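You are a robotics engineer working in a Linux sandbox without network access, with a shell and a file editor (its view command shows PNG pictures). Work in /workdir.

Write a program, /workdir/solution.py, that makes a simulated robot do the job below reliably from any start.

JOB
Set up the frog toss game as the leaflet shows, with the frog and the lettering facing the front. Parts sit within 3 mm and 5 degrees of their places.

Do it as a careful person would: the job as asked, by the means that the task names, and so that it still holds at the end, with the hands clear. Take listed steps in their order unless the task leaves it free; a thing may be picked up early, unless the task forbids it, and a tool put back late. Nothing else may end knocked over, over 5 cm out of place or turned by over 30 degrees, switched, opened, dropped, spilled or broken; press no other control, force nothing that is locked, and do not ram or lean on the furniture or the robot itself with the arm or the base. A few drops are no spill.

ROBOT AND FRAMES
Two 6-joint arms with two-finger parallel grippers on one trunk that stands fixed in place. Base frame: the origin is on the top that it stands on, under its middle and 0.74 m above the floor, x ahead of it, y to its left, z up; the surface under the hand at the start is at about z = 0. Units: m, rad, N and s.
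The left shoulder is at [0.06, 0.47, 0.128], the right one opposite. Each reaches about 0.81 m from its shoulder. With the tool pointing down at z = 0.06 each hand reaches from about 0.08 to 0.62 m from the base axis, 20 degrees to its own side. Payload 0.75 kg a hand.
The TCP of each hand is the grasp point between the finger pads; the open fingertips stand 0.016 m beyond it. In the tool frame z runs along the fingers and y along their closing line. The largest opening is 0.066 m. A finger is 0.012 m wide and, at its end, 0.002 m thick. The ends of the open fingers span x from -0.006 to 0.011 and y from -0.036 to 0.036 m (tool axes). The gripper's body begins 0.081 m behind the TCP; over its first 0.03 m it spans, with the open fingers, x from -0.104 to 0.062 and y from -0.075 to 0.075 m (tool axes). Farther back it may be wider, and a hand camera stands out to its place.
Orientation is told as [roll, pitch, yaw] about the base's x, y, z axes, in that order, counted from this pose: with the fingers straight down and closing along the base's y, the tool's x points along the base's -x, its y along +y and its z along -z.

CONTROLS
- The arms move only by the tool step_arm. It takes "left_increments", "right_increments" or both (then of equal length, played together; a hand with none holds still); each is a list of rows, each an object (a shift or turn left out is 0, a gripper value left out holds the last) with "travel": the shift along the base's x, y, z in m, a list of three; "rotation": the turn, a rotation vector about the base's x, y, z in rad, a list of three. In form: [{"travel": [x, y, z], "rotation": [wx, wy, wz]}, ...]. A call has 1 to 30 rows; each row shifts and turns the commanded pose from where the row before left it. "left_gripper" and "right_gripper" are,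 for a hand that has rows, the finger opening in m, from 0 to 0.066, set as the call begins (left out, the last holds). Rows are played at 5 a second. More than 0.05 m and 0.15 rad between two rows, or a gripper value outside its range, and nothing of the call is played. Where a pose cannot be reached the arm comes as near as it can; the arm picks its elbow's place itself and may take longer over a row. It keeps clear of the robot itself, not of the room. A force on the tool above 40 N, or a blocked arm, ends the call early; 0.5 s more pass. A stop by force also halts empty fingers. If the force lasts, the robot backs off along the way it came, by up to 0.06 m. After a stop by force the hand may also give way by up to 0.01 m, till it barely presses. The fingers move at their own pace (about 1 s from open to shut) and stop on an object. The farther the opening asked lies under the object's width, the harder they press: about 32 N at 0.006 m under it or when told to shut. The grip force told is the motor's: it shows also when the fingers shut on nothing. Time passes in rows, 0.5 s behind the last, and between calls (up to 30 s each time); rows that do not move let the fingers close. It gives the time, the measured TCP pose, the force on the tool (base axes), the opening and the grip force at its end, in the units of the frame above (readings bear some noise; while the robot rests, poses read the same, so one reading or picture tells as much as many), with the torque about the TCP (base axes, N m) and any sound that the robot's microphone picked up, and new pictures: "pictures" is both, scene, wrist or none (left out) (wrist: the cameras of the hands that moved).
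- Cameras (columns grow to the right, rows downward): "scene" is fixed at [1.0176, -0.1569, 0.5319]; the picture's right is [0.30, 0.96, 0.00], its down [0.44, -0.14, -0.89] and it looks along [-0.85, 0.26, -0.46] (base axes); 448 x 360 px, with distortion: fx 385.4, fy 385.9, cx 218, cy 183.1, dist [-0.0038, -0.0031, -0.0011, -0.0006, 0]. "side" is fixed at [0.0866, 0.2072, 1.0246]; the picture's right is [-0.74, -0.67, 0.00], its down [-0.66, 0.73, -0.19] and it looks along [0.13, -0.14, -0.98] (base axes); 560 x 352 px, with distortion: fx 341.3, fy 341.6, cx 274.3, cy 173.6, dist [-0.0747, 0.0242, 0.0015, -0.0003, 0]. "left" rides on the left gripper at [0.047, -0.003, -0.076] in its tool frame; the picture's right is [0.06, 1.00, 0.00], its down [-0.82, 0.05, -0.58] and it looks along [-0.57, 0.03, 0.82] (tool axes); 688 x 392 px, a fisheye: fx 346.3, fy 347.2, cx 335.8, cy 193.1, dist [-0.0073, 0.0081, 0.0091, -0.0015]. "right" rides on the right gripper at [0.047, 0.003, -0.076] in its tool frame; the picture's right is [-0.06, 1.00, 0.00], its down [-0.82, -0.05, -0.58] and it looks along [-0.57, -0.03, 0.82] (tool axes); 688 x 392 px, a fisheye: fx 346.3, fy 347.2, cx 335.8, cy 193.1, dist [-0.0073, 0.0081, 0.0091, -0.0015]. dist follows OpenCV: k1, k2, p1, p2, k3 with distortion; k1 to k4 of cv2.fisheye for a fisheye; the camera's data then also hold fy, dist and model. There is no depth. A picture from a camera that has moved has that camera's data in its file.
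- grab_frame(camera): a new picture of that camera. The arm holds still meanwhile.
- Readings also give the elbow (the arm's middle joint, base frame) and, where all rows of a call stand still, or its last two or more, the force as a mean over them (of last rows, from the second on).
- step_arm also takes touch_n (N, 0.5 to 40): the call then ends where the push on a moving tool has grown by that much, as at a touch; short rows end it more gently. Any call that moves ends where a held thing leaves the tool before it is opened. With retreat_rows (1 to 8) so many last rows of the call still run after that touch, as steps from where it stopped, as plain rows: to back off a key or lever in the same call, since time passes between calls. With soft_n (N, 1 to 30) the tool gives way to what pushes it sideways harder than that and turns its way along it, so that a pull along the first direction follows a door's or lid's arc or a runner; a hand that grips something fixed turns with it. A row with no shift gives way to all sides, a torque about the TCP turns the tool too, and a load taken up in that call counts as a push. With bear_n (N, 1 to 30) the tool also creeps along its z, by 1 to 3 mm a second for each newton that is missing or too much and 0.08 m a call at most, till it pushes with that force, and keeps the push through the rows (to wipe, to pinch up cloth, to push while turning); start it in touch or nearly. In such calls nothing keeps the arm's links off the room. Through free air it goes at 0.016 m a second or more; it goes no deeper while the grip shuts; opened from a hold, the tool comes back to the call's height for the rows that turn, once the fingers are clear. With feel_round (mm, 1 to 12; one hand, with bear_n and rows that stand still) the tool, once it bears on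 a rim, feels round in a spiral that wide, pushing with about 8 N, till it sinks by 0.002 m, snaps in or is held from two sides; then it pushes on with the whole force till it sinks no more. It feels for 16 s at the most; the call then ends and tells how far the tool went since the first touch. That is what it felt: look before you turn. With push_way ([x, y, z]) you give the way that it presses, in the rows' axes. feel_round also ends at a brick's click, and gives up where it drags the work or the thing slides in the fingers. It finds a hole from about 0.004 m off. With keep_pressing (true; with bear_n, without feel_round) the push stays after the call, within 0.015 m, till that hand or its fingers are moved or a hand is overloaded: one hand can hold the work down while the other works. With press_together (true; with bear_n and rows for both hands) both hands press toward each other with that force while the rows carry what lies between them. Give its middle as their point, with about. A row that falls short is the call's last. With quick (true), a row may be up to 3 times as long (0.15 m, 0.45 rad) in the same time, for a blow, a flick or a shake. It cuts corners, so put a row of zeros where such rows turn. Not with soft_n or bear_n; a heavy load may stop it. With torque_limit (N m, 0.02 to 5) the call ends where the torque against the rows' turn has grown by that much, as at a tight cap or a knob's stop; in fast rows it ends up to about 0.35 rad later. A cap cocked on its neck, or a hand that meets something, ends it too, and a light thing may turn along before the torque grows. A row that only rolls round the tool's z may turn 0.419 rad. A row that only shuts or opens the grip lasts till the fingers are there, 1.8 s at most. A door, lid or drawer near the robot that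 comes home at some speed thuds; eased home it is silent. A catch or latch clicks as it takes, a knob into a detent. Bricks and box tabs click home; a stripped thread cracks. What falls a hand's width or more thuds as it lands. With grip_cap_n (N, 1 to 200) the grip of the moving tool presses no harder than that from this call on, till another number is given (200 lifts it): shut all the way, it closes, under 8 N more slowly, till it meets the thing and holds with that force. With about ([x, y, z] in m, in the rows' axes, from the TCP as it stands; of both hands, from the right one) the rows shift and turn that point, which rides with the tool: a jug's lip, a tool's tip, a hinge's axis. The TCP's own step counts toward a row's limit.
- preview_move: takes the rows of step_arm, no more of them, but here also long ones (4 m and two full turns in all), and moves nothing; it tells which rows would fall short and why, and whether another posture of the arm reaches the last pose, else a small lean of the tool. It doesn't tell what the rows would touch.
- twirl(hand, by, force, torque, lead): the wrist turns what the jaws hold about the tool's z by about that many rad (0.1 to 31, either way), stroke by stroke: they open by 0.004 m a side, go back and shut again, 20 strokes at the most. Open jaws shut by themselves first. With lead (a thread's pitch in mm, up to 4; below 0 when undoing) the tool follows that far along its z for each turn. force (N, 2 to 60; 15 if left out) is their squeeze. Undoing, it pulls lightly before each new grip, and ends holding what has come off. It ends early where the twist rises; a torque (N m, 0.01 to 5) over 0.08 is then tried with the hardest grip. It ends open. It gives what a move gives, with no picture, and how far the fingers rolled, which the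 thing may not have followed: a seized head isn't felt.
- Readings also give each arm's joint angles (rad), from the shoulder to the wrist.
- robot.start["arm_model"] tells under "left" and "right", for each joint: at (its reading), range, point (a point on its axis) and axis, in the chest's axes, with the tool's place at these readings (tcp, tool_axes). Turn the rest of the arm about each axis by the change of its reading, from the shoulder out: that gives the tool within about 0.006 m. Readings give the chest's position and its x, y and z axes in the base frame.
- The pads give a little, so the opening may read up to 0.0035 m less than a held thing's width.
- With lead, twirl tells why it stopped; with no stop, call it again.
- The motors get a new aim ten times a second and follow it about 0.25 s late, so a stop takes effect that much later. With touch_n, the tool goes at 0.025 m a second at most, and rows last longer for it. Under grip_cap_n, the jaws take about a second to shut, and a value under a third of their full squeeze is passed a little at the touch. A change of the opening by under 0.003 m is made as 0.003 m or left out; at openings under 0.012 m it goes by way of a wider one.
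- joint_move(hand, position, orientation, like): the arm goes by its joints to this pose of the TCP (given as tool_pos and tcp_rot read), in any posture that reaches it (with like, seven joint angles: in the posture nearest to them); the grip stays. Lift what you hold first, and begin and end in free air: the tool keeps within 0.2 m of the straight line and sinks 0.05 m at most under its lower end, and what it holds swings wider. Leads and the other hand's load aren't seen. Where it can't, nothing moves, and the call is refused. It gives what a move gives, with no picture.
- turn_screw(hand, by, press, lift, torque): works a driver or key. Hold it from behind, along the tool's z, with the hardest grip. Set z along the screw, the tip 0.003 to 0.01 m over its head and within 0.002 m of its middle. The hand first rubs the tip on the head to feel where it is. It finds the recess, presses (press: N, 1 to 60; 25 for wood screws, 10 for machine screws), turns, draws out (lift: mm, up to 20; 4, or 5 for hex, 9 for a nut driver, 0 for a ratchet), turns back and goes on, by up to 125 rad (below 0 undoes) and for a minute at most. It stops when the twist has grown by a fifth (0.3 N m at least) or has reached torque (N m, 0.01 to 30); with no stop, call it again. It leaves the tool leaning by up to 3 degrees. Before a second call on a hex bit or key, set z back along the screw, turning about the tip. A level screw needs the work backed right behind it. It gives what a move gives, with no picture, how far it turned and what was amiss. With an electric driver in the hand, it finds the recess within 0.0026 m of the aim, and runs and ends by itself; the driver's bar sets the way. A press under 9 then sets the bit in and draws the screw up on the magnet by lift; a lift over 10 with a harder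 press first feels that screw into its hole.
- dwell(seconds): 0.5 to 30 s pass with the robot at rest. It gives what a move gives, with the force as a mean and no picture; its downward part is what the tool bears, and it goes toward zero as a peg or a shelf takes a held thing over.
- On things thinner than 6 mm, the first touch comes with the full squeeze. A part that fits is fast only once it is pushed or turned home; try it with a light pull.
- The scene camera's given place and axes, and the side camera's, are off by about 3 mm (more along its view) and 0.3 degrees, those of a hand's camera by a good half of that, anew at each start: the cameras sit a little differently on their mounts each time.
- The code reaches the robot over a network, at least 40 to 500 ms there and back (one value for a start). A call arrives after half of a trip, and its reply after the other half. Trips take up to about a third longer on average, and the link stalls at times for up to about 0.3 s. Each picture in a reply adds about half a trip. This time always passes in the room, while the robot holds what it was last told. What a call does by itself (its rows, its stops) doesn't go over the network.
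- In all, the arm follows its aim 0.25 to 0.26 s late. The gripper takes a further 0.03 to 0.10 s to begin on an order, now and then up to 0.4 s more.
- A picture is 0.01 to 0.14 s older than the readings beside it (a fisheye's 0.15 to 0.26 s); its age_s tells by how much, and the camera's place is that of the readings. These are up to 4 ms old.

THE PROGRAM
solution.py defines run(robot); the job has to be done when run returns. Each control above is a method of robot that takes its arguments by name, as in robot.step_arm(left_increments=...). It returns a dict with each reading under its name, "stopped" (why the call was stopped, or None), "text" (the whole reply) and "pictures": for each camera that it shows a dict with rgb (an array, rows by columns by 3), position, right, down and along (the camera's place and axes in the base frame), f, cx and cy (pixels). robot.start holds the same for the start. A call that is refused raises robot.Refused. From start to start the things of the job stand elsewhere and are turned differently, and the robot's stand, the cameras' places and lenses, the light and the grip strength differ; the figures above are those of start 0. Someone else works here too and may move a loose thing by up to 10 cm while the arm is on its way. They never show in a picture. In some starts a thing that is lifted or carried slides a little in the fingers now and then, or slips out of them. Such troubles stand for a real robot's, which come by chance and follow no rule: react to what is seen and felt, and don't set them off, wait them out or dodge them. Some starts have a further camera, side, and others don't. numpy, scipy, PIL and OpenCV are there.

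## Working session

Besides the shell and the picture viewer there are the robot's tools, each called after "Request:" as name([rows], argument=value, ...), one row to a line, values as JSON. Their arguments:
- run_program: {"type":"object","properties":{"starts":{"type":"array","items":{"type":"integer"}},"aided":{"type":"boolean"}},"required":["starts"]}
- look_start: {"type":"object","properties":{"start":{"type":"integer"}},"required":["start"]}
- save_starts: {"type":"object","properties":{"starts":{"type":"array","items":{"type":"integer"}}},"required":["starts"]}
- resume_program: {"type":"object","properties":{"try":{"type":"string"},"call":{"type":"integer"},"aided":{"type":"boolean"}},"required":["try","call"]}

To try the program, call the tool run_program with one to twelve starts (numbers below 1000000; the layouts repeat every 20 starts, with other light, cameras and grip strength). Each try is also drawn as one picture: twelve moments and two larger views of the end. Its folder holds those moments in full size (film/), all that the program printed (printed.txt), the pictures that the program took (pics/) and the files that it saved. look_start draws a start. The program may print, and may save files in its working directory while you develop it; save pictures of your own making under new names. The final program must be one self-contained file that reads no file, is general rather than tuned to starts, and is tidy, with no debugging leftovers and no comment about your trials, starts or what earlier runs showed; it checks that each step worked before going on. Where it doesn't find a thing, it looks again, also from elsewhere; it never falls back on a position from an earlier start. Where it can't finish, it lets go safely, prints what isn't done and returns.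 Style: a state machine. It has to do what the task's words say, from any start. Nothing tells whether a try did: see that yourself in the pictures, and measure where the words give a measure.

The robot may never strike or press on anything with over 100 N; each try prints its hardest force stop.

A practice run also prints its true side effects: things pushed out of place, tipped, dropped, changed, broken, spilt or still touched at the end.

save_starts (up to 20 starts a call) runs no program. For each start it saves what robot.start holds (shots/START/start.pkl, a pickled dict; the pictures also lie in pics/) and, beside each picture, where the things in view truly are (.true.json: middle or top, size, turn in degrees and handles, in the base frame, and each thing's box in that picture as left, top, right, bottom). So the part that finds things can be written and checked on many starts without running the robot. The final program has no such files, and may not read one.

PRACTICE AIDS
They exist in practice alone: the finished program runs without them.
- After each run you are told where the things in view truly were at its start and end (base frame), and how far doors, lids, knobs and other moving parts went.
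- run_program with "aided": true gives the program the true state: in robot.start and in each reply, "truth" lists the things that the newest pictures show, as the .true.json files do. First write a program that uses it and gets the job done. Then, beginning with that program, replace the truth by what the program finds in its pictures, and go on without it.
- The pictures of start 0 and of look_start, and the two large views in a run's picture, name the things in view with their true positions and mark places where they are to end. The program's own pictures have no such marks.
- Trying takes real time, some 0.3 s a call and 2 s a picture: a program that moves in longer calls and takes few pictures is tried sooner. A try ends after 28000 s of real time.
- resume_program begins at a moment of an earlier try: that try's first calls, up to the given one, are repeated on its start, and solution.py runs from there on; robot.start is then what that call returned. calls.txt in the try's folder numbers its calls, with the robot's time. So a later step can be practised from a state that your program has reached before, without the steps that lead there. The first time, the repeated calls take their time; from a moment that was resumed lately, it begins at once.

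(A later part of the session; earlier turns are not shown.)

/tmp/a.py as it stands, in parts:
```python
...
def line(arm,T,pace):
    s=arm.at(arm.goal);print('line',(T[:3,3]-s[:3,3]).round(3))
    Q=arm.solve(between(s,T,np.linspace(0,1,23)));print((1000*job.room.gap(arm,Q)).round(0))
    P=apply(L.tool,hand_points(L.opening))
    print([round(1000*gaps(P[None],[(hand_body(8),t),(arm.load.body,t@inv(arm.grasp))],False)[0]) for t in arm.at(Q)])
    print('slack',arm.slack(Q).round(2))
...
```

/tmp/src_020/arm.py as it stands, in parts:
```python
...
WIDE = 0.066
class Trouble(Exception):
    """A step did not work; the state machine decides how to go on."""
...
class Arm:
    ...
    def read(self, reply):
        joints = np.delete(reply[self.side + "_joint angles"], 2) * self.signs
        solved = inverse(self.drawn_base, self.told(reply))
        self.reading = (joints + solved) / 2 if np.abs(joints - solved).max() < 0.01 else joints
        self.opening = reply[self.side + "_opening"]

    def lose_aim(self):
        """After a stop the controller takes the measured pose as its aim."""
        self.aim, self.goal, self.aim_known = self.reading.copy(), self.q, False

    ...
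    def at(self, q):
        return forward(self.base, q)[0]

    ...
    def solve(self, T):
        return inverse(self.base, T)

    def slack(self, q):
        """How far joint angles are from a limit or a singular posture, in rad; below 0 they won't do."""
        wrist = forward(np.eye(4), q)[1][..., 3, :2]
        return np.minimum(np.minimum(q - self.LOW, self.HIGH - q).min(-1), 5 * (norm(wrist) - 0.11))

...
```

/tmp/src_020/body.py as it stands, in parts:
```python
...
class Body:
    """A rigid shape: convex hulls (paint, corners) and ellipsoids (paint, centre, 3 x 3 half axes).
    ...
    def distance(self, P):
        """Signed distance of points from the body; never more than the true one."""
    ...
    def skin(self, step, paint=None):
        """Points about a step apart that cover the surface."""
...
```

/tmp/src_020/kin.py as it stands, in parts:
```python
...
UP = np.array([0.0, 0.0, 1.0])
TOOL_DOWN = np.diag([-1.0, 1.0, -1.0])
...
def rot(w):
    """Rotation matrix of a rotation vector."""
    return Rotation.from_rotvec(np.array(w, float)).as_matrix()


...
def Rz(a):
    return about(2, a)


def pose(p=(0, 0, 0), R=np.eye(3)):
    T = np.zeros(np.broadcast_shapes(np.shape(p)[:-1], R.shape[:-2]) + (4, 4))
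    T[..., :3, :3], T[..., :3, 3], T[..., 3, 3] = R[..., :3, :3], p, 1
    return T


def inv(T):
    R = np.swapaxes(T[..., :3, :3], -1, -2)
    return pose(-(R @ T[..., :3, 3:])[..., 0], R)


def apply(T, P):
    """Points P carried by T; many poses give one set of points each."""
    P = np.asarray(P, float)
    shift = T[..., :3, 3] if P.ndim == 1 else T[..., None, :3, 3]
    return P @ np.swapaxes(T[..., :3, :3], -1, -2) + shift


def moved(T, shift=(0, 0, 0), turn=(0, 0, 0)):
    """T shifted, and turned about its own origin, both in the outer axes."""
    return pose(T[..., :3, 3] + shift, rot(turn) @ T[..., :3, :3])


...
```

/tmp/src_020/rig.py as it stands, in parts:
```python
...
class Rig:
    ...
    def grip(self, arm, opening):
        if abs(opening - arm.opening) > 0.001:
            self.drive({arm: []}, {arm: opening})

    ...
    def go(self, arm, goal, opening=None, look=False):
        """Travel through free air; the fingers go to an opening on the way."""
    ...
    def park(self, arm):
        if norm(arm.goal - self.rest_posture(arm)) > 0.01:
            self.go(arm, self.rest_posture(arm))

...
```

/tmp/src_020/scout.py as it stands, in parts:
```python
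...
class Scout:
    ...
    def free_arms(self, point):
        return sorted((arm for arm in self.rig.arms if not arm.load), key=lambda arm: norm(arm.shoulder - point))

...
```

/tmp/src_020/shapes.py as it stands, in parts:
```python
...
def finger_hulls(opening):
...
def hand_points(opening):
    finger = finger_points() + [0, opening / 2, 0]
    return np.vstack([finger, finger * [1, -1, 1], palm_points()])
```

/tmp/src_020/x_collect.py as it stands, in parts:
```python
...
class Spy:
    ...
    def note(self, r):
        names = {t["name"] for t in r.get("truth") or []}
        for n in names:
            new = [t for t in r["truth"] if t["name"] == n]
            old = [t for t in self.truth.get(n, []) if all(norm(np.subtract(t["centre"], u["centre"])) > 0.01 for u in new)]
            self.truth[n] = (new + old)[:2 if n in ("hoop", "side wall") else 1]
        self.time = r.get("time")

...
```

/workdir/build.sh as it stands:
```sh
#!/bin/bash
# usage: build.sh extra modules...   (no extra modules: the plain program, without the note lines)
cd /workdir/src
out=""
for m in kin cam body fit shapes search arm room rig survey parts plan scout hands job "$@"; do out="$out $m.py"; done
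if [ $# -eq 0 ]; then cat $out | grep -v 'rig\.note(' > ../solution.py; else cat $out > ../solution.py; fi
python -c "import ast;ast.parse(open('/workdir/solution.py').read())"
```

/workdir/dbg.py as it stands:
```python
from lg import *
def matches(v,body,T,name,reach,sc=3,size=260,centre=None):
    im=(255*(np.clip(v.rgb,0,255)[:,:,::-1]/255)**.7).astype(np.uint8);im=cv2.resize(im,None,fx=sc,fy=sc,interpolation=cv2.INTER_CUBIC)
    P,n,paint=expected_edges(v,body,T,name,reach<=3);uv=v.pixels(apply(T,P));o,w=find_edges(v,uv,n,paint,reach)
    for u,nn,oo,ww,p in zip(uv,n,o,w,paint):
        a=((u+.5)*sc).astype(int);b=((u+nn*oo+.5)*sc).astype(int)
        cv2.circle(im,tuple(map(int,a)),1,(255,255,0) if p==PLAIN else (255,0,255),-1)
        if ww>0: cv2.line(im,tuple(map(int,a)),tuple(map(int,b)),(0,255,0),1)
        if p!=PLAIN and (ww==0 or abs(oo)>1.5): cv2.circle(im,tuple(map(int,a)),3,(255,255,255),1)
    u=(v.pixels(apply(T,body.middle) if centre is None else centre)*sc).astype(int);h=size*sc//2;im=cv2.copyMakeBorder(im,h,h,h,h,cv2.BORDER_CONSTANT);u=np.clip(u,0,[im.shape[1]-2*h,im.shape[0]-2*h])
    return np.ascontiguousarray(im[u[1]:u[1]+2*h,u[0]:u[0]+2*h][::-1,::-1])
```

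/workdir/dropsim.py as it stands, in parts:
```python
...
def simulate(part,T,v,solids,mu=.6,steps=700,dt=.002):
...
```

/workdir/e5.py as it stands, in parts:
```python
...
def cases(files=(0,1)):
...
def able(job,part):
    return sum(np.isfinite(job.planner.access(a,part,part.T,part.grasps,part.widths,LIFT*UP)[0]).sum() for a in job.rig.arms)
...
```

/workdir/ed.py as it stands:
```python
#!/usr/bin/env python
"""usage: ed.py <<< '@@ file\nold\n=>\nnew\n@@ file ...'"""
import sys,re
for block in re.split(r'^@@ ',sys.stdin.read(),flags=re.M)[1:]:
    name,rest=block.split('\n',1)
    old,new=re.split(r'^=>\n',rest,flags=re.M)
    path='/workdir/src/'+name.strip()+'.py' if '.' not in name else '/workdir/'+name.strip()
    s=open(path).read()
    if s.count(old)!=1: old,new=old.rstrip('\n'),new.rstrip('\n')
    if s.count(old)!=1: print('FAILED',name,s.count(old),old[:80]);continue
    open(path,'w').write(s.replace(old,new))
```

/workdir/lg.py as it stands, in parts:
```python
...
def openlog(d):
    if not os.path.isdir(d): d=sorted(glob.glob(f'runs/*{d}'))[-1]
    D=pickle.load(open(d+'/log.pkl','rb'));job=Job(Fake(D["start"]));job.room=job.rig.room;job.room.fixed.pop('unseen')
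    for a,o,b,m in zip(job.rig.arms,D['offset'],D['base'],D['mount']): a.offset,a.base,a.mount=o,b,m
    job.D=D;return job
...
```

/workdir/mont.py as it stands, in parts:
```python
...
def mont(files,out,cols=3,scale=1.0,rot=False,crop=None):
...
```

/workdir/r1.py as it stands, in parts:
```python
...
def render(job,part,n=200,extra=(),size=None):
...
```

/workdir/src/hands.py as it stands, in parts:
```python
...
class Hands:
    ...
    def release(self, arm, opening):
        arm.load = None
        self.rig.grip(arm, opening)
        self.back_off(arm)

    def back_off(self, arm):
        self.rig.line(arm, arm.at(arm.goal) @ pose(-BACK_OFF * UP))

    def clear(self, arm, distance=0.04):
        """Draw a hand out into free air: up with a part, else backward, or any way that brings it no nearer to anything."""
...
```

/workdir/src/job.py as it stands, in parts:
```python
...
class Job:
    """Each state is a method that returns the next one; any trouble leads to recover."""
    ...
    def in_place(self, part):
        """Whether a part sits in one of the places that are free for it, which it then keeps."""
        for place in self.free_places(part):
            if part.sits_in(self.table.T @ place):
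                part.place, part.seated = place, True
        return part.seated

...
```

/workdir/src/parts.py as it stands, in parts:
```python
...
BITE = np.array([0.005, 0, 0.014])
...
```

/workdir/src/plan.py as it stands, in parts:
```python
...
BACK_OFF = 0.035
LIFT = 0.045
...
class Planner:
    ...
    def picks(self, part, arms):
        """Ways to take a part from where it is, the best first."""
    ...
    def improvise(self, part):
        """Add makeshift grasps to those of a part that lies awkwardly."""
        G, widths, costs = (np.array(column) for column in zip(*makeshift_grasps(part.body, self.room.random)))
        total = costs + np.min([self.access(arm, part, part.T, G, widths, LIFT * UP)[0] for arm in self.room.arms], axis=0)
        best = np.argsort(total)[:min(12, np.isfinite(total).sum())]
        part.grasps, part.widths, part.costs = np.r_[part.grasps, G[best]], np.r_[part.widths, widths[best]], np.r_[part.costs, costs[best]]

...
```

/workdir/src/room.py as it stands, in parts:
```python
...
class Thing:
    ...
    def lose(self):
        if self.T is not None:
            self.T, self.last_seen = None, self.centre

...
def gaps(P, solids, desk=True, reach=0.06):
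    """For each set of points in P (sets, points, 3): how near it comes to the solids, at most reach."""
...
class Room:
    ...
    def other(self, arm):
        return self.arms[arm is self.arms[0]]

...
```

```bash
cd /workdir && ./ed.py <<'E'
@@ parts
, 3 + 4 * slope[k]))
=>
, 5 + 4 * slope[k]))
@@ plan
    def comfort(self, part, choice):
=>
    def shove(self, part, count=6000):
        """An arm, a pose of its shut fingers beside a part, and a shift that pushes the part into the open; or None."""
        room, random = self.room, self.room.random
        P, steps = apply(part.T, part.body.skin(0.004)), np.linspace(0, 0.05, 6)
        ways = Rz(np.arange(24) * np.pi / 12)[:, :, 0]
        gap = np.array([[gaps((P[::5] + step * way)[:, None], room.solids([part]).values(), False) for step in steps] for way in ways])
        blocked = np.any(gap.min(2) < min(gap[0, 0].min(), 0) - 0.001 - 0.1 * steps, 1)
        gain = gap[:, -1].mean(1) + 0.03 * ways @ (np.array([0.33, 0, 0]) - part.centre) / 0.1 - blocked
        # Each try sets the fingertips behind a random point of the part.
        way, touch = random.integers(len(ways), size=count), P[random.integers(len(P), size=count)]
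        R = rot(0.45 * random.normal(size=(count, 3))) @ Rz(random.uniform(0, 2 * np.pi, count)) @ TOOL_DOWN
        tools = pose(touch - 0.01 * ways[way] - R @ (BITE - 0.003 * UP), R)
        score = gain[way] - 0.15 * np.abs(np.cross(touch - apply(part.T, part.weight_at), ways[way])[:, 2])
        for k in np.argsort(-score)[:np.count_nonzero(~blocked[way])]:
            if part.body.distance(apply(inv(part.T) @ tools[k], hand_points(0))).min() < 0.003:
                continue
            pushing = pose(np.outer(steps + 0.01, ways[way[k]])) @ tools[k]
            for arm in room.arms:
                Q = arm.solve(np.r_[[tools[k] @ pose(-BACK_OFF * UP), tools[k]], pushing, [pushing[-1] @ pose(-BACK_OFF * UP)]])
                if (arm.slack(Q).min() > 0.03 and np.abs(np.diff(Q, axis=0)).max() < 0.4
                        and room.gap(arm, Q, 0, [part], alone=True).min() > 0.002 and room.gap(arm, Q[:2], 0, alone=True).min() > 0.002):
                    return arm, tools[k], (steps[-1] + 0.01) * ways[way[k]]
        return None

    def comfort(self, part, choice):
@@ hands
    def set_down(self, arm, tool):
=>
    def shove(self, arm, tool, shift):
        self.rig.park(self.room.other(arm))
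        self.rig.grip(arm, 0)
        self.rig.go(arm, arm.solve(tool @ pose(-BACK_OFF * UP)))
        self.rig.line(arm, tool, 0.004)
        self.rig.line(arm, moved(tool, shift), 0.004)
        self.back_off(arm)

    def set_down(self, arm, tool):
@@ job
        for choice in self.planner.picks(part, self.scout.free_arms(part.centre)):
=>
        if self.picks > 1 and not self.arm:
            self.planner.improvise(part)
        for choice in self.planner.picks(part, self.scout.free_arms(part.centre)):
@@ job
        else:
            raise Trouble(f"there is no way to take the {part.name}")
=>
        else:
            if self.picks > 2 and not self.arm:
                return self.shove
            raise Trouble(f"there is no way to take the {part.name}")
@@ job
    def carry(self):
=>
    def shove(self):
        """Push a part that can't be taken where it lies out into the open."""
        way = self.planner.shove(self.part)
        if way is None:
            raise Trouble(f"there is no way to get at the {self.part.name}")
        self.rig.note("shove", way[0].side, 1000 * way[1][:3, 3], way[1][:3, 2], 1000 * way[2])
        self.hands.shove(*way)
        self.part.T, self.part.untouched = moved(self.part.T, 0.8 * way[2]), False
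        return self.find

    def carry(self):
E
cat > e7.py <<'E'
from r1 import *
from dropsim import simulate
want=[(0,117),(0,118),(0,119),(0,143),(0,148),(0,201),(1,190),(1,199)];ims=[]
for key,job,part in cases():
    if key in want:
        keep=part.grasps,part.widths,part.costs;n=len(part.grasps)
        for rep in range(3):
            t=time.process_time();w=job.planner.shove(part);t=time.process_time()-t
            if w is None: print(key,'none','%.0fs'%t);continue
            arm,tool,shift=w
            if rep==0: im=render(job,part,260,[(Body(finger_hulls(0)),tool),(Body(finger_hulls(0)),moved(tool,shift))],.2);cv2.putText(im,'%d:%d'%key,(2,12),0,.4,(0,255,255),1);ims.append(im)
            solids=[(t.body,t.T) for t in job.room.things.values() if t is not part and t.T is not None]
            part.T=simulate(part,moved(part.T,.8*shift+.003*UP),np.zeros(3),solids)
            job.planner.improvise(part);a=able(job,part)
            print(key,arm.side,(1000*shift).round(),tool[:3,2].round(1),'%.0fs'%t,'grasps',a)
            if a: break
        part.grasps,part.widths,part.costs=keep
mont(ims,'v/a.png',cols=4)
E
OMP_NUM_THREADS=1 python e7.py
```

```text
(0, 117) none 0s
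(0, 117) left [60.  0.  0.] [-0.  -0.6 -0.8] 0s grasps 7
(0, 118) none 0s
(0, 118) none 0s
(0, 118) right [ 0. 60.  0.] [ 0.2  0.5 -0.8] 0s grasps 0
(0, 119) left [ -0. -60.   0.] [ 0.2 -0.6 -0.8] 0s grasps 1
(0, 143) left [ 16. -58.   0.] [ 0.4 -0.5 -0.8] 0s grasps 12
(0, 148) none 0s
(0, 148) none 0s
(0, 148) none 0s
(0, 201) none 0s
(0, 201) none 0s
(0, 201) none 0s
(1, 190) none 1s
(1, 190) none 1s
(1, 190) none 1s
(1, 199) none 0s
(1, 199) none 0s
(1, 199) none 0s
```

View /workdir/v/a.png

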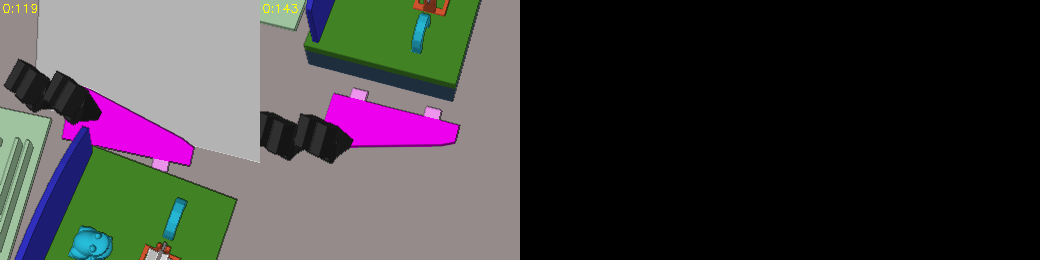

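```bash
cd /workdir && python - <<'E'
s=open('src/plan.py').read()
a=s.index('    def shove(');b=s.index('    def comfort(')
s=s[:a]+'''    def shove(self, part, tries=4000):
        """An arm, a pose of its shut fingers beside a part, and a shift that pushes the part into the open; or None."""
        room, random = self.room, self.room.random
        P, steps = apply(part.T, part.body.skin(0.004)), np.linspace(0, 0.06, 7)
        ways = Rz(np.arange(48) * np.pi / 24)[:, :, 0]
        gap = np.array([[gaps((P[::5] + step * way)[:, None], room.solids([part]).values(), False) for step in steps] for way in ways])
        free = np.all(gap.min(2) > min(gap[0, 0].min(), 0) - 0.002 - 0.15 * steps, 1)
        gain = gap[:, -1].mean(1) + 0.3 * ways @ ((0.33, 0, 0) - part.centre)
        behind = np.array([part.body.distance(apply(inv(part.T), P - 0.01 * way)) > 0.007 for way in ways])
        pairs = np.argwhere(behind & free[:, None])
        if len(pairs) == 0:
            return None
        way, touch = random.choice(pairs, tries).T
        R = rot(0.5 * random.normal(size=(tries, 3))) @ Rz(random.uniform(0, 2 * np.pi, tries)) @ TOOL_DOWN
        tools = pose(P[touch] - 0.01 * ways[way] - R @ (BITE - 0.002 * UP), R)
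        askew = np.abs(np.cross(P[touch] - apply(part.T, part.weight_at), ways[way])[:, 2])
        for k in np.argsort(0.15 * askew - gain[way]):
            pushing = pose(np.outer(steps, ways[way[k]])) @ tools[k]
            for arm in room.arms:
                Q = arm.solve(np.array([tools[k] @ pose(-BACK_OFF * UP), *pushing, pushing[-1] @ pose(-BACK_OFF * UP)]))
                if (arm.slack(Q).min() > 0.03 and np.abs(np.diff(Q, axis=0)).max() < 0.4
                        and room.gap(arm, Q[:2], 0, alone=True).min() > 0.003 and room.gap(arm, Q, 0, [part], alone=True).min() > 0.002):
                    return arm, tools[k], steps[-1] * ways[way[k]]
        return None

'''+s[b:]
open('src/plan.py','w').write(s)
E
OMP_NUM_THREADS=1 python e7.py
```

```text
(0, 117) left [ 58. -16.   0.] [-0.2 -0.7 -0.7] 1s grasps 14
(0, 118) left [ -0. -60.   0.] [ 0.  -0.5 -0.9] 3s grasps 12
(0, 119) left [-16. -58.   0.] [ 0.3 -0.7 -0.6] 0s grasps 1
(0, 143) left [ 58. -16.   0.] [ 0.5 -0.5 -0.7] 1s grasps 0
(0, 143) left [52. 30.  0.] [ 0.5 -0.3 -0.8] 4s grasps 0
(0, 143) none 14s
(0, 148) left [ -8. -59.   0.] [ 0.1 -0.4 -0.9] 1s grasps 12
(0, 201) left [59. -8.  0.] [-0.1  0.  -1. ] 3s grasps 12
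(1, 190) none 13s
(1, 190) none 14s
(1, 190) none 14s
(1, 199) none 10s
(1, 199) none 10s
(1, 199) none 10s
```

View /workdir/v/a.png

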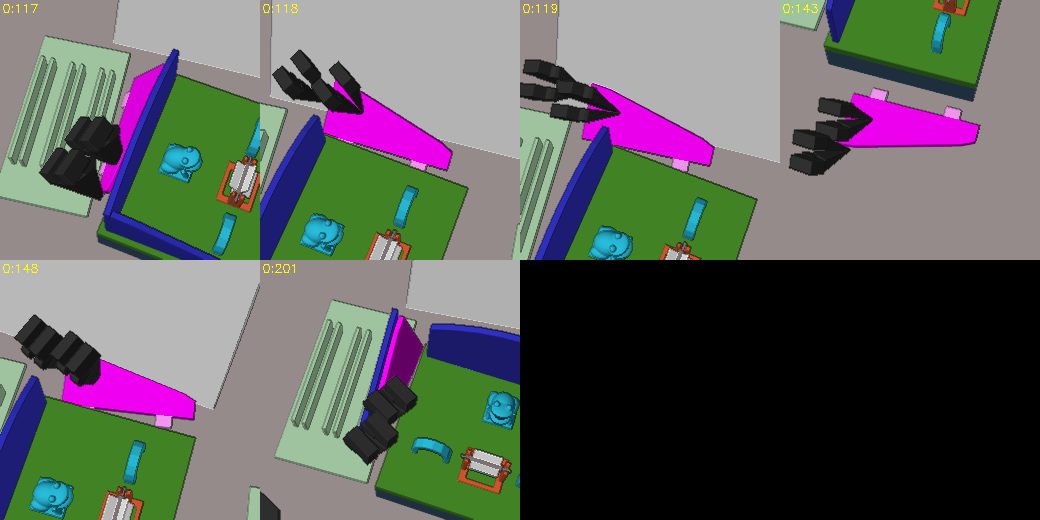

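```bash
cd /workdir && cat > mkresume.py <<'E'
# python mkresume.py RUN picture part-name stage -> src/x_resume.py (state restored from the log; part is lost if stage == lost)
from lg import *
import base64,zlib
job=openlog(sys.argv[1]);D=job.D;d=D['log'][int(sys.argv[2])]
start={k:v for k,v in D['start'].items() if k not in('pictures','truth','text')}
start['pictures']={s:{**D['start']['pictures'][s],'rgb':np.zeros_like(D['start']['pictures'][s]['rgb'])} for s in('left','right')}
things=d['things'];name=sys.argv[3]
last=next(e['things'][name] for e in D['log'][:int(sys.argv[2])+1][::-1] if e['things'][name] is not None)
S=dict(start=start,offset=D['offset'],base=D['base'],mount=D['mount'],things=things,name=name,last=last)
open('src/x_resume.py','w').write('''

import base64, zlib
STATE = pickle.loads(zlib.decompress(base64.b64decode(%r)))
_init = Job.__init__


def init(self, robot):
    self.now, robot.start = robot.start, STATE["start"]
    _init(self, robot)


def calibrate(self):
    rig = self.rig
    for a, o, b, m in zip(rig.arms, STATE["offset"], STATE["base"], STATE["mount"]):
        a.offset, a.base, a.mount, a._blinds = o, b, m, {}
    rig.read(self.now)
    for a in rig.arms:
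        a.lose_aim()
    for n, T in STATE["things"].items():
        rig.room.things[n].T = T
    del rig.room.fixed["unseen"]
    for part in self.parts:
        part.untouched = False
        if part.name == STATE["name"]:
            part.T = STATE["last"]
            part.lose()
            break
        self.in_place(part)
    return self.choose


Job.__init__, Job.calibrate = init, calibrate
'''%base64.b64encode(zlib.compress(pickle.dumps(S))).decode())
E
python mkresume.py 021_start112 161 "first side wall" && ./build.sh x_dev x_resume; sed -n 352,356p runs/021_start112/calls.txt
```

```text
352 909.1 s step_arm
353 913.7 s step_arm
354 917.2 s step_arm
355 918.6 s joint_move
356 922.7 s step_arm
```

Request:
resume_program(try="021_start112", call=354, aided=true)

```text
start 112: the program ran to its end; ended at 1410 s after 216 calls; force stops 0; side effects: none; picture: runs/022_start112/film.png
truly, at the start (base frame, m): game table middle [0.282, 0.004, 0.031], turned -172.0 degrees; back wall middle [0.332, 0.295, 0.083], turned 1.0 degrees; side wall middle [0.33, 0.245, 0.062], turned 1.0 degrees; side wall middle [0.331, 0.195, 0.062], turned 1.0 degrees; brass frog middle [0.439, -0.151, 0.021], turned 96.0 degrees; hoop middle [0.397, -0.33, 0.038], turned -91.0 degrees; hoop middle [0.312, -0.328, 0.038], turned -91.0 degrees; mill stand middle [0.283, -0.15, 0.02], turned -171.0 degrees; mill wheel middle [0.218, -0.283, 0.023], turned 119.0 degrees; target board middle [0.308, -0.285, 0.015], turned -91.0 degrees; wall board middle [0.333, 0.245, 0.021], turned -89.0 degrees; frog game leaflet middle [0.62, 0.023, 0.133], turned -89.0 degrees
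truly, at the end (base frame, m): game table middle [0.282, 0.004, 0.031], turned -172.0 degrees; back wall middle [0.297, -0.099, 0.118], turned -172.0 degrees; side wall middle [0.549, 0.428, 0.005], turned -45.0 degrees; side wall middle [0.333, 0.197, 0.062], turned 1.0 degrees; brass frog middle [0.288, -0.038, 0.08], turned -172.0 degrees; hoop middle [0.198, 0.04, 0.077], turned -172.0 degrees; hoop middle [0.353, 0.063, 0.077], turned -172.0 degrees; mill stand middle [0.275, 0.052, 0.078], turned 8.0 degrees; mill wheel middle [0.274, 0.051, 0.098], turned 98.0 degrees; target board middle [0.306, -0.286, 0.015], turned -91.0 degrees; wall board middle [0.334, 0.247, 0.021], turned -88.0 degrees
Trouble: there is no way to take the first side wall
Trouble: the fingers did not close on the first side wall as they should
Trouble: the fingers did not close on the first side wall as they should
Trouble: the fingers did not close on the first side wall as they should
Trouble: the fingers did not close on the first side wall as they should
Trouble: the fingers did not close on the first side wall as they should
Trouble: the fingers did not close on the first side wall as they should
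Trouble: the fingers did not close on the first side wall as they should
Trouble: the fingers did not close on the first side wall as they should
Trouble: the fingers did not close on the first side wall as they should
Trouble: the fingers did not close on the first side wall as they should
Not done: first side wall, second side wall
time 1410 cpu 64 calls 216 pictures 41
```

```bash
cd /workdir && grep -v "STATE recover\|STATE find" runs/022_start112/notes.txt | sed 's/first side wall//' | cut -c1-170 | head -64
```

```text
 917 c0 p0 STATE calibrate None
 917 c0 p0 STATE choose None
 932 c4 p3 search  0.858 [ 84  91 104] [274.9 147.4 54.0] [2.2 8.4 4.9]
 943 c6 p5 refit  0.827 [78 80] [92 99] [-0.1 0.5 0.1 -13.3 -2.3 -2.3]
 943 c6 p5 STATE pick 
 943 c6 p5 TROUBLE there is no way to take the 
 951 c8 p7 refit  0.932 [89 90] [99 93] [-0.5 -0.0 0.5 -3.7 2.8 -2.7]
 951 c8 p7 STATE pick 
 951 c8 p7 choice left 0.034 0.054 13.6 [-89.7 1.0 18.1] [-0.3 -1.0 -0.0]
 965 c11 p8 refit  0.91 [76 89 89] [90 97 92] [-0.9 0.6 0.3 0.6 0.6 -2.3]
 972 c18 p8 closed  0.034 0.0386 [-0.8 -1.5 0.9 0.8 -9.4 -23.1]
 975 c20 p8 TROUBLE the fingers did not close on the  as they should
 987 c23 p10 refit  0.85 [113  74] [131  89] [1.7 -0.5 -0.9 -4.3 -0.8 15.3]
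 987 c23 p10 STATE pick 
 987 c23 p10 choice left 0.009 0.029 13 [-92.9 0.0 29.4] [0.8 -0.5 -0.4]
1000 c26 p11 refit  0.821 [ 42 110  72] [ 56 129  88] [-0.7 1.3 -1.0 4.9 0.3 0.7]
1012 c37 p11 closed  0.009 0.0126 [-0.8 -0.2 1.4 -0.6 93.5 -123.5]
1015 c39 p11 TROUBLE the fingers did not close on the  as they should
1031 c42 p13 refit  0.846 [75 79] [85 97] [-0.9 -0.6 -0.7 -2.0 5.0 5.1]
1031 c42 p13 STATE pick 
1031 c42 p13 choice left 0.009 0.029 13.3 [-81.1 0.0 32.5] [0.7 -0.6 -0.3]
1046 c45 p14 refit  0.837 [48 72 80] [55 85 99] [0.8 -0.4 0.4 -1.7 -0.5 -0.5]
1058 c56 p14 closed  0.009 0.0168 [-0.5 0.1 1.7 9.7 91.5 -145.7]
1061 c58 p14 TROUBLE the fingers did not close on the  as they should
1072 c61 p16 refit  0.834 [76 80] [91 96] [0.1 0.7 0.5 3.7 7.0 5.6]
1072 c61 p16 STATE pick 
1072 c61 p16 choice left 0.009 0.029 13.7 [-92.9 0.0 29.4] [0.8 -0.5 -0.4]
1083 c63 p17 refit  0.814 [44 74 79] [60 89 93] [-0.5 0.7 -0.9 -2.3 -0.4 -0.3]
1094 c74 p17 closed  0.009 0.0132 [0.0 -0.8 0.9 -2.3 89.8 -126.5]
1097 c76 p17 TROUBLE the fingers did not close on the  as they should
1108 c78 p19 refit  0.801 [74 75] [91 95] [-0.2 -0.7 0.8 0.1 6.4 3.0]
1108 c78 p19 STATE pick 
1108 c78 p19 choice left 0.031 0.044 13 [-96.3 0.7 15.5] [-0.2 -1.0 -0.1]
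1118 c80 p20 refit  0.84 [66 73 77] [75 89 93] [-0.5 0.9 0.4 0.9 1.7 -2.0]
1130 c91 p20 closed  0.031 0.037 [0.4 -0.9 0.2 12.9 -33.3 -40.2]
1132 c93 p20 TROUBLE the fingers did not close on the  as they should
1144 c96 p22 refit  0.853 [116  76] [131  94] [1.5 -0.7 0.1 -3.6 -10.2 1.0]
1144 c96 p22 STATE pick 
1144 c96 p22 choice left 0.009 0.022 13.7 [-81.1 0.0 32.5] [-0.1 -0.6 -0.8]
1156 c98 p23 refit  0.865 [ 97 116  76] [110 131  93] [-0.9 0.1 -1.0 -3.0 2.9 -1.8]
1168 c109 p23 closed  0.009 0.0162 [-1.0 1.5 -0.2 -165.4 26.8 24.7]
1171 c111 p23 TROUBLE the fingers did not close on the  as they should
1184 c114 p25 refit  0.872 [131  74] [144  91] [-0.2 -0.1 0.8 -1.6 -0.1 6.7]
1184 c114 p25 STATE pick 
1184 c114 p25 choice left 0.031 0.044 13.1 [-96.3 0.6 15.4] [-0.2 -1.0 -0.2]
1194 c116 p26 refit  0.871 [ 67 130  73] [ 78 142  90] [-0.8 1.5 0.0 2.7 3.6 -0.1]
1205 c127 p26 closed  0.031 0 [-1.3 -0.5 0.2 15.8 -41.6 -78.9]
1208 c129 p26 TROUBLE the fingers did not close on the  as they should
1220 c132 p28 refit  0.86 [56 67] [66 77] [12.5 -4.3 -4.0 -101.5 76.5 124.3]
1220 c132 p28 STATE pick 
1220 c132 p28 choice left 0.009 0.022 11.7 [55.9 -0.0 71.7] [0.1 -0.5 -0.9]
1230 c134 p29 refit  0.854 [49 55 71] [56 65 84] [-0.2 0.0 -0.4 -15.8 0.7 -1.8]
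1241 c145 p29 closed  0.009 0.0157 [0.3 -0.8 0.2 -102.0 29.1 5.8]
1244 c147 p29 TROUBLE the fingers did not close on the  as they should
1256 c150 p31 refit  0.936 [124 156] [128 171] [0.9 0.6 1.5 9.8 -1.4 1.6]
1256 c150 p31 STATE pick 
1256 c150 p31 choice left 0.009 0.029 10.7 [54.5 0.0 66.3] [0.2 -0.4 -0.9]
1267 c152 p32 refit  0.919 [ 54 118 155] [ 64 122 170] [-0.4 -0.1 -1.4 -4.6 1.4 -0.8]
1278 c163 p32 closed  0.009 0.0137 [0.9 3.0 -3.9 -81.3 26.3 -23.9]
1280 c165 p32 TROUBLE the fingers did not close on the  as they should
1292 c168 p34 refit  0.893 [103 131] [111 151] [0.5 0.6 0.5 0.3 6.5 10.2]
1292 c168 p34 STATE pick 
1292 c168 p34 choice left 0.009 0.022 11.2 [69.4 0.0 72.4] [0.2 -0.4 -0.9]
1303 c170 p35 refit  0.902 [ 55 105 133] [ 60 111 154] [-0.7 -0.3 -1.1 -7.9 3.4 -0.5]
```

```bash
cd /workdir && tail -22 runs/022_start112/notes.txt | sed 's/first side wall//' | cut -c1-150; ./ed.py <<'E'
@@ hands
        if not choice.width - 0.0045 < arm.opening < choice.width + 0.003:
=>
        # Fingers that meet a part at a slant stop early, until it is lifted and squares up.
        widest = choice.width
        while widest < choice.opening and part.body.distance(apply(choice.grasp, hand_points(widest))).min() < -0.0006:
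            widest += 0.001
        if not choice.width - 0.0045 < arm.opening < widest + 0.003:
@@ hands
            self.release(giver, min(giver.width + 0.012, WIDE))
            self.clear(giver, 0.03)
        else:
            self.rig.line(arm, moved(arm.at(arm.goal), LIFT * UP), 0.005)
=>
            self.release(giver, min(giver.width + 0.012, WIDE))
            self.clear(giver, 0.03)
        else:
            self.rig.line(arm, moved(arm.at(arm.goal), LIFT * UP), 0.005)
        arm.width = max(arm.width, arm.opening - 0.001)
@@ parts
def makeshift_grasps(body, random, count=240):
=>
def makeshift_grasps(body, random, count=500):
@@ job
    PATIENCE = 12
=>
    PATIENCE = 20
@@ job
0.62 - 0.01 * self.troubles):
=>
0.62 - 0.006 * self.troubles):
E
./build.sh x_dev x_resume
```

```text
1292 c168 p34 STATE pick 
1292 c168 p34 choice left 0.009 0.022 11.2 [69.4 0.0 72.4] [0.2 -0.4 -0.9]
1303 c170 p35 refit  0.902 [ 55 105 133] [ 60 111 154] [-0.7 -0.3 -1.1 -7.9 3.4 -0.5]
1315 c181 p35 closed  0.009 0.0112 [0.2 0.1 3.9 -95.2 14.6 -23.8]
1318 c183 p36 refit  0.75 [9] [12] [1.5 -7.2 -8.1 -181.3 48.9 -12.9]
1323 c184 p36 STATE offer 
1329 c185 p36 STATE find 
1340 c188 p38 refit  0.912 [64 82] [71 89] [-0.8 -11.4 3.8 -186.1 13.9 -103.2]
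1340 c188 p38 placing inf
1340 c188 p38 STATE pick 
1340 c188 p38 choice right 0.025 0.038 7.04 [60.0 0.0 -8.0] [0.0 1.0 0.0]
1346 c190 p39 refit  0.882 [57 63 82] [70 70 89] [0.6 10.9 -10.6 -27.5 3.9 -11.5]
1360 c201 p39 closed  0.025 0 [5.2 -4.4 4.3 155.0 236.2 -120.4]
1363 c203 p39 TROUBLE the fingers did not close on the  as they should
1363 c203 p39 STATE recover 
1366 c204 p39 STATE offer 
1368 c205 p39 STATE find 
1383 c208 p41 refit  0.896 [117  89] [135  95] [-0.5 15.0 -5.5 37.5 -7.8 10.5]
1383 c208 p41 placing inf
1383 c208 p41 STATE pick 
1383 c208 p41 STATE give_up 
1399 c213 p41 STATE withdraw 
```

Request:
resume_program(try="021_start112", call=354, aided=true)

```text
start 112: the program ran to its end; ended at 1384 s after 183 calls; force stops 0; side effects: none; picture: runs/023_start112/film.png
truly, at the start (base frame, m): game table middle [0.282, 0.004, 0.031], turned -172.0 degrees; back wall middle [0.332, 0.295, 0.083], turned 1.0 degrees; side wall middle [0.33, 0.245, 0.062], turned 1.0 degrees; side wall middle [0.331, 0.195, 0.062], turned 1.0 degrees; brass frog middle [0.439, -0.151, 0.021], turned 96.0 degrees; hoop middle [0.397, -0.33, 0.038], turned -91.0 degrees; hoop middle [0.312, -0.328, 0.038], turned -91.0 degrees; mill stand middle [0.283, -0.15, 0.02], turned -171.0 degrees; mill wheel middle [0.218, -0.283, 0.023], turned 119.0 degrees; target board middle [0.308, -0.285, 0.015], turned -91.0 degrees; wall board middle [0.333, 0.245, 0.021], turned -89.0 degrees; frog game leaflet middle [0.62, 0.023, 0.133], turned -89.0 degrees
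truly, at the end (base frame, m): game table middle [0.282, 0.004, 0.031], turned -172.0 degrees; back wall middle [0.297, -0.099, 0.118], turned -172.0 degrees; side wall middle [0.156, -0.01, 0.097], turned -82.0 degrees; side wall middle [0.407, 0.025, 0.097], turned -82.0 degrees; brass frog middle [0.288, -0.038, 0.08], turned -171.0 degrees; hoop middle [0.198, 0.041, 0.077], turned -172.0 degrees; hoop middle [0.352, 0.063, 0.077], turned -172.0 degrees; mill stand middle [0.275, 0.052, 0.078], turned 8.0 degrees; mill wheel middle [0.275, 0.051, 0.098], turned 98.0 degrees; target board middle [0.306, -0.286, 0.015], turned -91.0 degrees; wall board middle [0.333, 0.247, 0.021], turned -90.0 degrees
Trouble: there is no way to take the first side wall
Trouble: the second side wall slipped out of the left hand
Trouble: the mill wheel slipped out of the right hand
The frog toss game is set up.
time 1384 cpu 76 calls 183 pictures 82
```

```bash
cd /workdir && grep -v "STATE recover\|STATE find\| table \|above\|probe" runs/023_start112/notes.txt | sed 's/first side wall/S1/;s/second side wall/S2/' | cut -c1-140 | tail -n +6 | head -75
```

```text
 943 c6 p5 TROUBLE there is no way to take the S1
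 951 c8 p7 refit S1 0.896 [88 85] [99 94] [-0.2 0.3 0.2 -1.7 3.4 -2.2]
 951 c8 p7 STATE pick S1
 951 c8 p7 choice left 0.034 0.054 13.7 [-89.7 1.0 18.1] [-0.3 -1.0 -0.0]
 963 c10 p8 refit S1 0.885 [76 89 82] [90 97 92] [-0.6 0.8 0.1 1.1 0.8 -1.5]
 971 c17 p8 closed S1 0.034 0.0384 [-2.5 -0.3 -0.9 2.8 -4.3 -12.4]
 974 c19 p9 refit S1 0.784 [69] [88] [1.2 -1.0 -17.6 68.5 189.4 -11.9]
 974 c19 p9 STATE carry S1
 974 c19 p9 placing inf
 974 c19 p9 STATE offer S1
 986 c23 p11 refit S1 0.963 [146 162] [154 166] [-5.1 -14.4 -7.8 39.4 77.6 -171.6]
 986 c23 p11 placing inf
 986 c23 p11 STATE pick S1
 986 c23 p11 choice right 0.009 0.029 1.17 [12.0 0.0 42.8] [0.0 0.0 -1.0]
 992 c25 p12 refit S1 0.959 [ 44 146 162] [ 46 154 167] [0.4 -0.0 -0.4 2.1 -1.3 -1.0]
1000 c32 p12 closed S1 0.009 0.0081 [1.8 0.0 -0.2 -4.6 -3.4 -1.3]
1004 c36 p13 refit S1 0.675 [27] [40] [-0.5 0.0 0.7 -2.1 -4.8 2.9]
1004 c36 p13 STATE carry S1
1004 c36 p13 placing 0.698
1012 c38 p13 STATE insert S1
1018 c41 p16 refit S1 0.817 [113  34] [140  40] [-0.1 -0.6 0.9 1.8 -2.6 -1.4]
1021 c45 p18 refit S1 0.932 [129  36] [137  40] [0.1 -0.2 0.7 4.4 0.9 -2.4]
1026 c50 p20 refit S1 0.937 [112  36] [118  40] [0.1 -0.1 -0.5 -0.8 -4.0 -0.4]
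1029 c53 p22 refit S1 0.958 [100  37] [102  41] [-0.2 0.2 0.1 1.1 2.5 -0.7]
1029 c53 p22 down [-0.1 -0.6 0.5 0.2 -0.6 0.6] [-1.1 1.5 -2.2] F [-0.5 0.3 7.2]
1029 c53 p22 STATE release S1
1033 c57 p24 refit S1 0.995 [120  92] [121  92] [0.1 -0.1 -0.1 -0.2 -5.4 1.3]
1033 c57 p24 placed S1 [-0.2 0.6 0.4 -1.3 -3.9 -1.0]
1033 c57 p24 STATE choose S1
1044 c59 p26 refit S2 0.923 [80 89] [84 99] [-2.0 2.6 -0.2 3.9 1.8 -9.8]
1044 c59 p26 STATE pick S2
1044 c59 p26 choice left 0.009 0.029 1.18 [12.0 0.0 42.8] [0.3 0.0 -1.0]
1051 c61 p27 refit S2 0.889 [72 80 89] [88 84 99] [0.3 0.5 -0.6 -0.1 0.0 -2.6]
1056 c65 p27 closed S2 0.009 0.0081 [0.7 -0.1 0.3 -3.1 -3.8 1.5]
1059 c66 p27 REPLY stopped in row 9 (left hand): the held thing left the tool; the commanded pose is now the measured one 
1059 c66 p27 TROUBLE the S2 slipped out of the left hand
1096 c75 p30 search S2 0.975 [115 134 102] [318.4 201.0 59.3] [-0.0 -0.1 10.0]
1106 c77 p32 refit S2 0.942 [ 87 107] [ 94 112] [-1.5 0.6 2.6 10.7 1.7 5.6]
1106 c77 p32 STATE pick S2
1106 c77 p32 choice left 0.009 0.029 1.38 [12.0 0.0 42.8] [0.3 0.0 -1.0]
1123 c79 p33 refit S2 0.92 [ 82  88 106] [ 94  94 112] [0.8 -0.2 -1.1 0.2 -1.1 -0.4]
1128 c83 p33 closed S2 0.009 0.0081 [-0.2 0.1 -0.4 -0.1 -1.0 1.9]
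1130 c85 p34 refit S2 0.9 [63] [70] [-0.5 0.0 -0.2 0.6 10.6 -1.5]
1130 c85 p34 STATE carry S2
1130 c85 p34 placing 0.681
1145 c88 p34 STATE insert S2
1151 c91 p37 refit S2 0.959 [141  71] [149  72] [-0.5 0.4 -2.8 -14.7 1.8 -1.3]
1154 c95 p39 refit S2 0.892 [104  69] [124  70] [0.2 0.0 0.1 -1.3 -2.4 0.2]
1159 c100 p41 refit S2 0.911 [106  69] [121  71] [-0.3 -0.1 -0.3 -2.3 1.4 -0.4]
1162 c103 p43 refit S2 0.963 [110  71] [116  72] [-0.0 -0.3 0.6 -0.5 4.3 -1.5]
1162 c103 p43 down [-0.2 0.5 0.3 0.0 0.5 0.6] [-3.0 5.3 -2.2] F [2.5 -0.8 10.4]
1162 c103 p43 STATE release S2
1166 c107 p45 refit S2 0.977 [119  94] [124  94] [-0.3 -0.3 0.2 -3.6 0.5 -1.8]
1166 c107 p45 placed S2 [-0.1 -0.5 0.6 -6.5 5.8 -3.8]
1166 c107 p45 STATE choose S2
1166 c107 p45 STATE inspect None
1186 c112 p48 refit frog 0.9 [109  99  99] [117 113 111] [-0.4 -1.2 0.0 -12.5 1.9 2.5]
1186 c112 p48 refit mill stand 0.777 [121 140 119] [153 184 152] [0.0 0.2 0.2 2.8 -4.2 -2.0]
1186 c112 p48 refit mill wheel 0.394 [46 43 52] [131 104 123] [1.8 -3.1 -1.6 15.3 -18.6 -16.9]
1186 c112 p48 refit first hoop 0.955 [ 96 104  75] [103 107  78] [-0.8 -0.1 0.2 -1.2 1.9 4.0]
1186 c112 p48 refit second hoop 0.929 [103 111 101] [114 118 107] [-0.0 -0.1 -0.2 -6.6 4.4 0.0]
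1186 c112 p48 refit back wall 0.981 [100  23  33] [100  24  35] [0.2 -0.5 -0.1 -0.7 -5.5 8.2]
1186 c112 p48 lettering -0.68 8 959 984
1186 c112 p48 lettering -0.865 3 977 984
1186 c112 p48 lettering -0.91 0 968 984
1186 c112 p48 refit S1 0.977 [58 47 20] [58 50 20] [-0.3 0.0 -0.4 -0.5 3.0 -1.7]
1186 c112 p48 refit S2 0.929 [60 75 34] [69 78 35] [0.3 0.4 -0.1 2.2 -4.8 2.6]
1186 c112 p48 STATE choose None
1204 c115 p51 refit mill wheel 0.476 [42 72 43] [105 120 105] [0.3 -1.1 -0.8 26.4 5.4 -1.1]
1204 c115 p51 search mill wheel 0.489 [45 74 43] [266.7 54.4 97.1] [-0.1 0.4 10.0]
1204 c115 p51 refit mill wheel 0.549 [42 97 68] [130 122 125] [-0.1 0.4 2.8 329.4 56.9 -3.3]
1204 c115 p51 STATE pick mill wheel
1204 c115 p51 choice right 0.0275 0.0475 1.16 [0.0 0.0 7.0] [0.3 0.0 -1.0]
1222 c118 p52 refit mill wheel 0.864 [105  94 110 112] [118 103 122 144] [0.1 -0.4 -2.0 415.9 44.2 -0.1]
1236 c129 p52 closed mill wheel 0.0275 0.0266 [0.2 -0.4 2.6 4.3 3.6 -10.3]
```

```bash
cd /workdir && cat t1.py; OMP_NUM_THREADS=1 python t1.py 3 130 "023_start112:45:mill wheel" "023_start112:47:mill wheel" "023_start112:49:mill wheel" "023_start112:51:mill wheel"
```

```text
from dbg import *
ims=[];jobs={}
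for a in sys.argv[3:]:
    d,k,*name=a.split(':');job=jobs.get(d) or jobs.setdefault(d,openlog(d));v=at(job,int(k));name=''.join(name).replace('_',' ') or ' '.join(v.tag.split()[1:]);p=job.room.things[name]
    r=fit(p.body,p.T,spread(.003,.05),[v],name);v.camera=r.cameras[0];print(a,round(r.share,2),end='; ')
    ims.append(matches(v,p.body,r.T,name,3,sc=int(sys.argv[1]),size=int(sys.argv[2])))
mont(ims,'v/a.png',cols=4)Traceback (most recent call last):
  File "/workdir/t1.py", line 4, in <module>
    d,k,*name=a.split(':');job=jobs.get(d) or jobs.setdefault(d,openlog(d));v=at(job,int(k));name=''.join(name).replace('_',' ') or ' '.join(v.tag.split()[1:]);p=job.room.things[name]
                                                                ~~~~~~~^^^
  File "/workdir/lg.py", line 8, in openlog
    D=pickle.load(open(d+'/log.pkl','rb'));job=Job(Fake(D["start"]));job.room=job.rig.room;job.room.fixed.pop('unseen')
                                               ~~~^^^^^^^^^^^^^^^^^^
  File "<string>", line 794, in __init__
  File "<string>", line 629, in __init__
  File "<string>", line 318, in __init__
KeyError: 'left'
```

View /workdir/v/a.png

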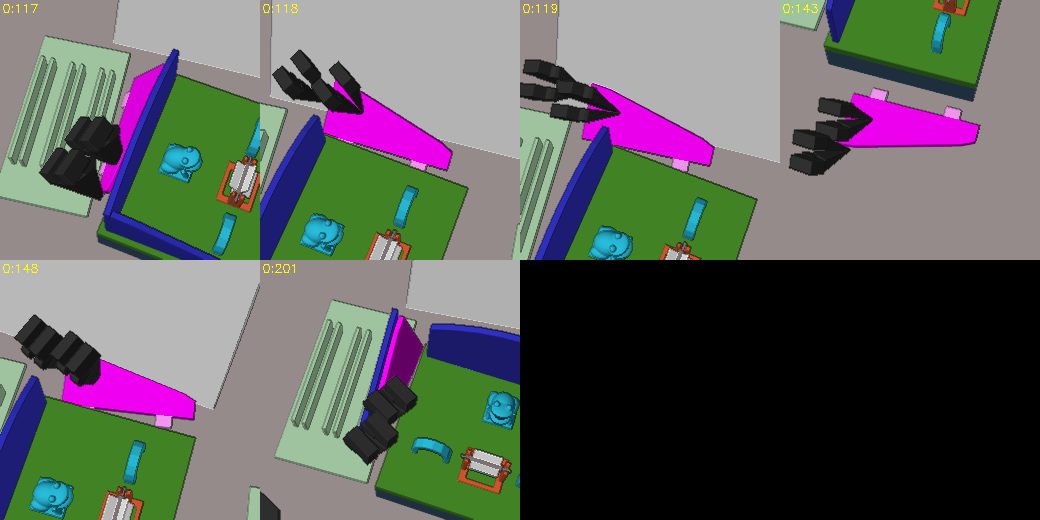

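```bash
cd /workdir && sed -i "s|D=pickle.load(open(d+'/log.pkl','rb'));job=Job|D=pickle.load(open(d+'/log.pkl','rb'))\n    if 'left' not in D['start']['pictures']: D['start']=pickle.load(open(sorted(glob.glob('runs/*_'+d.split('_')[-1]+'/log.pkl'))[0],'rb'))['start']\n    job=Job|" lg.py && OMP_NUM_THREADS=1 python t1.py 3 130 "023_start112:45:mill wheel" "023_start112:47:mill wheel" "023_start112:49:mill wheel" "023_start112:51:mill wheel"
```

```text
023_start112:45:mill wheel 0.44; 023_start112:47:mill wheel 0.51; 023_start112:49:mill wheel 0.52; 023_start112:51:mill wheel 0.49; 
```

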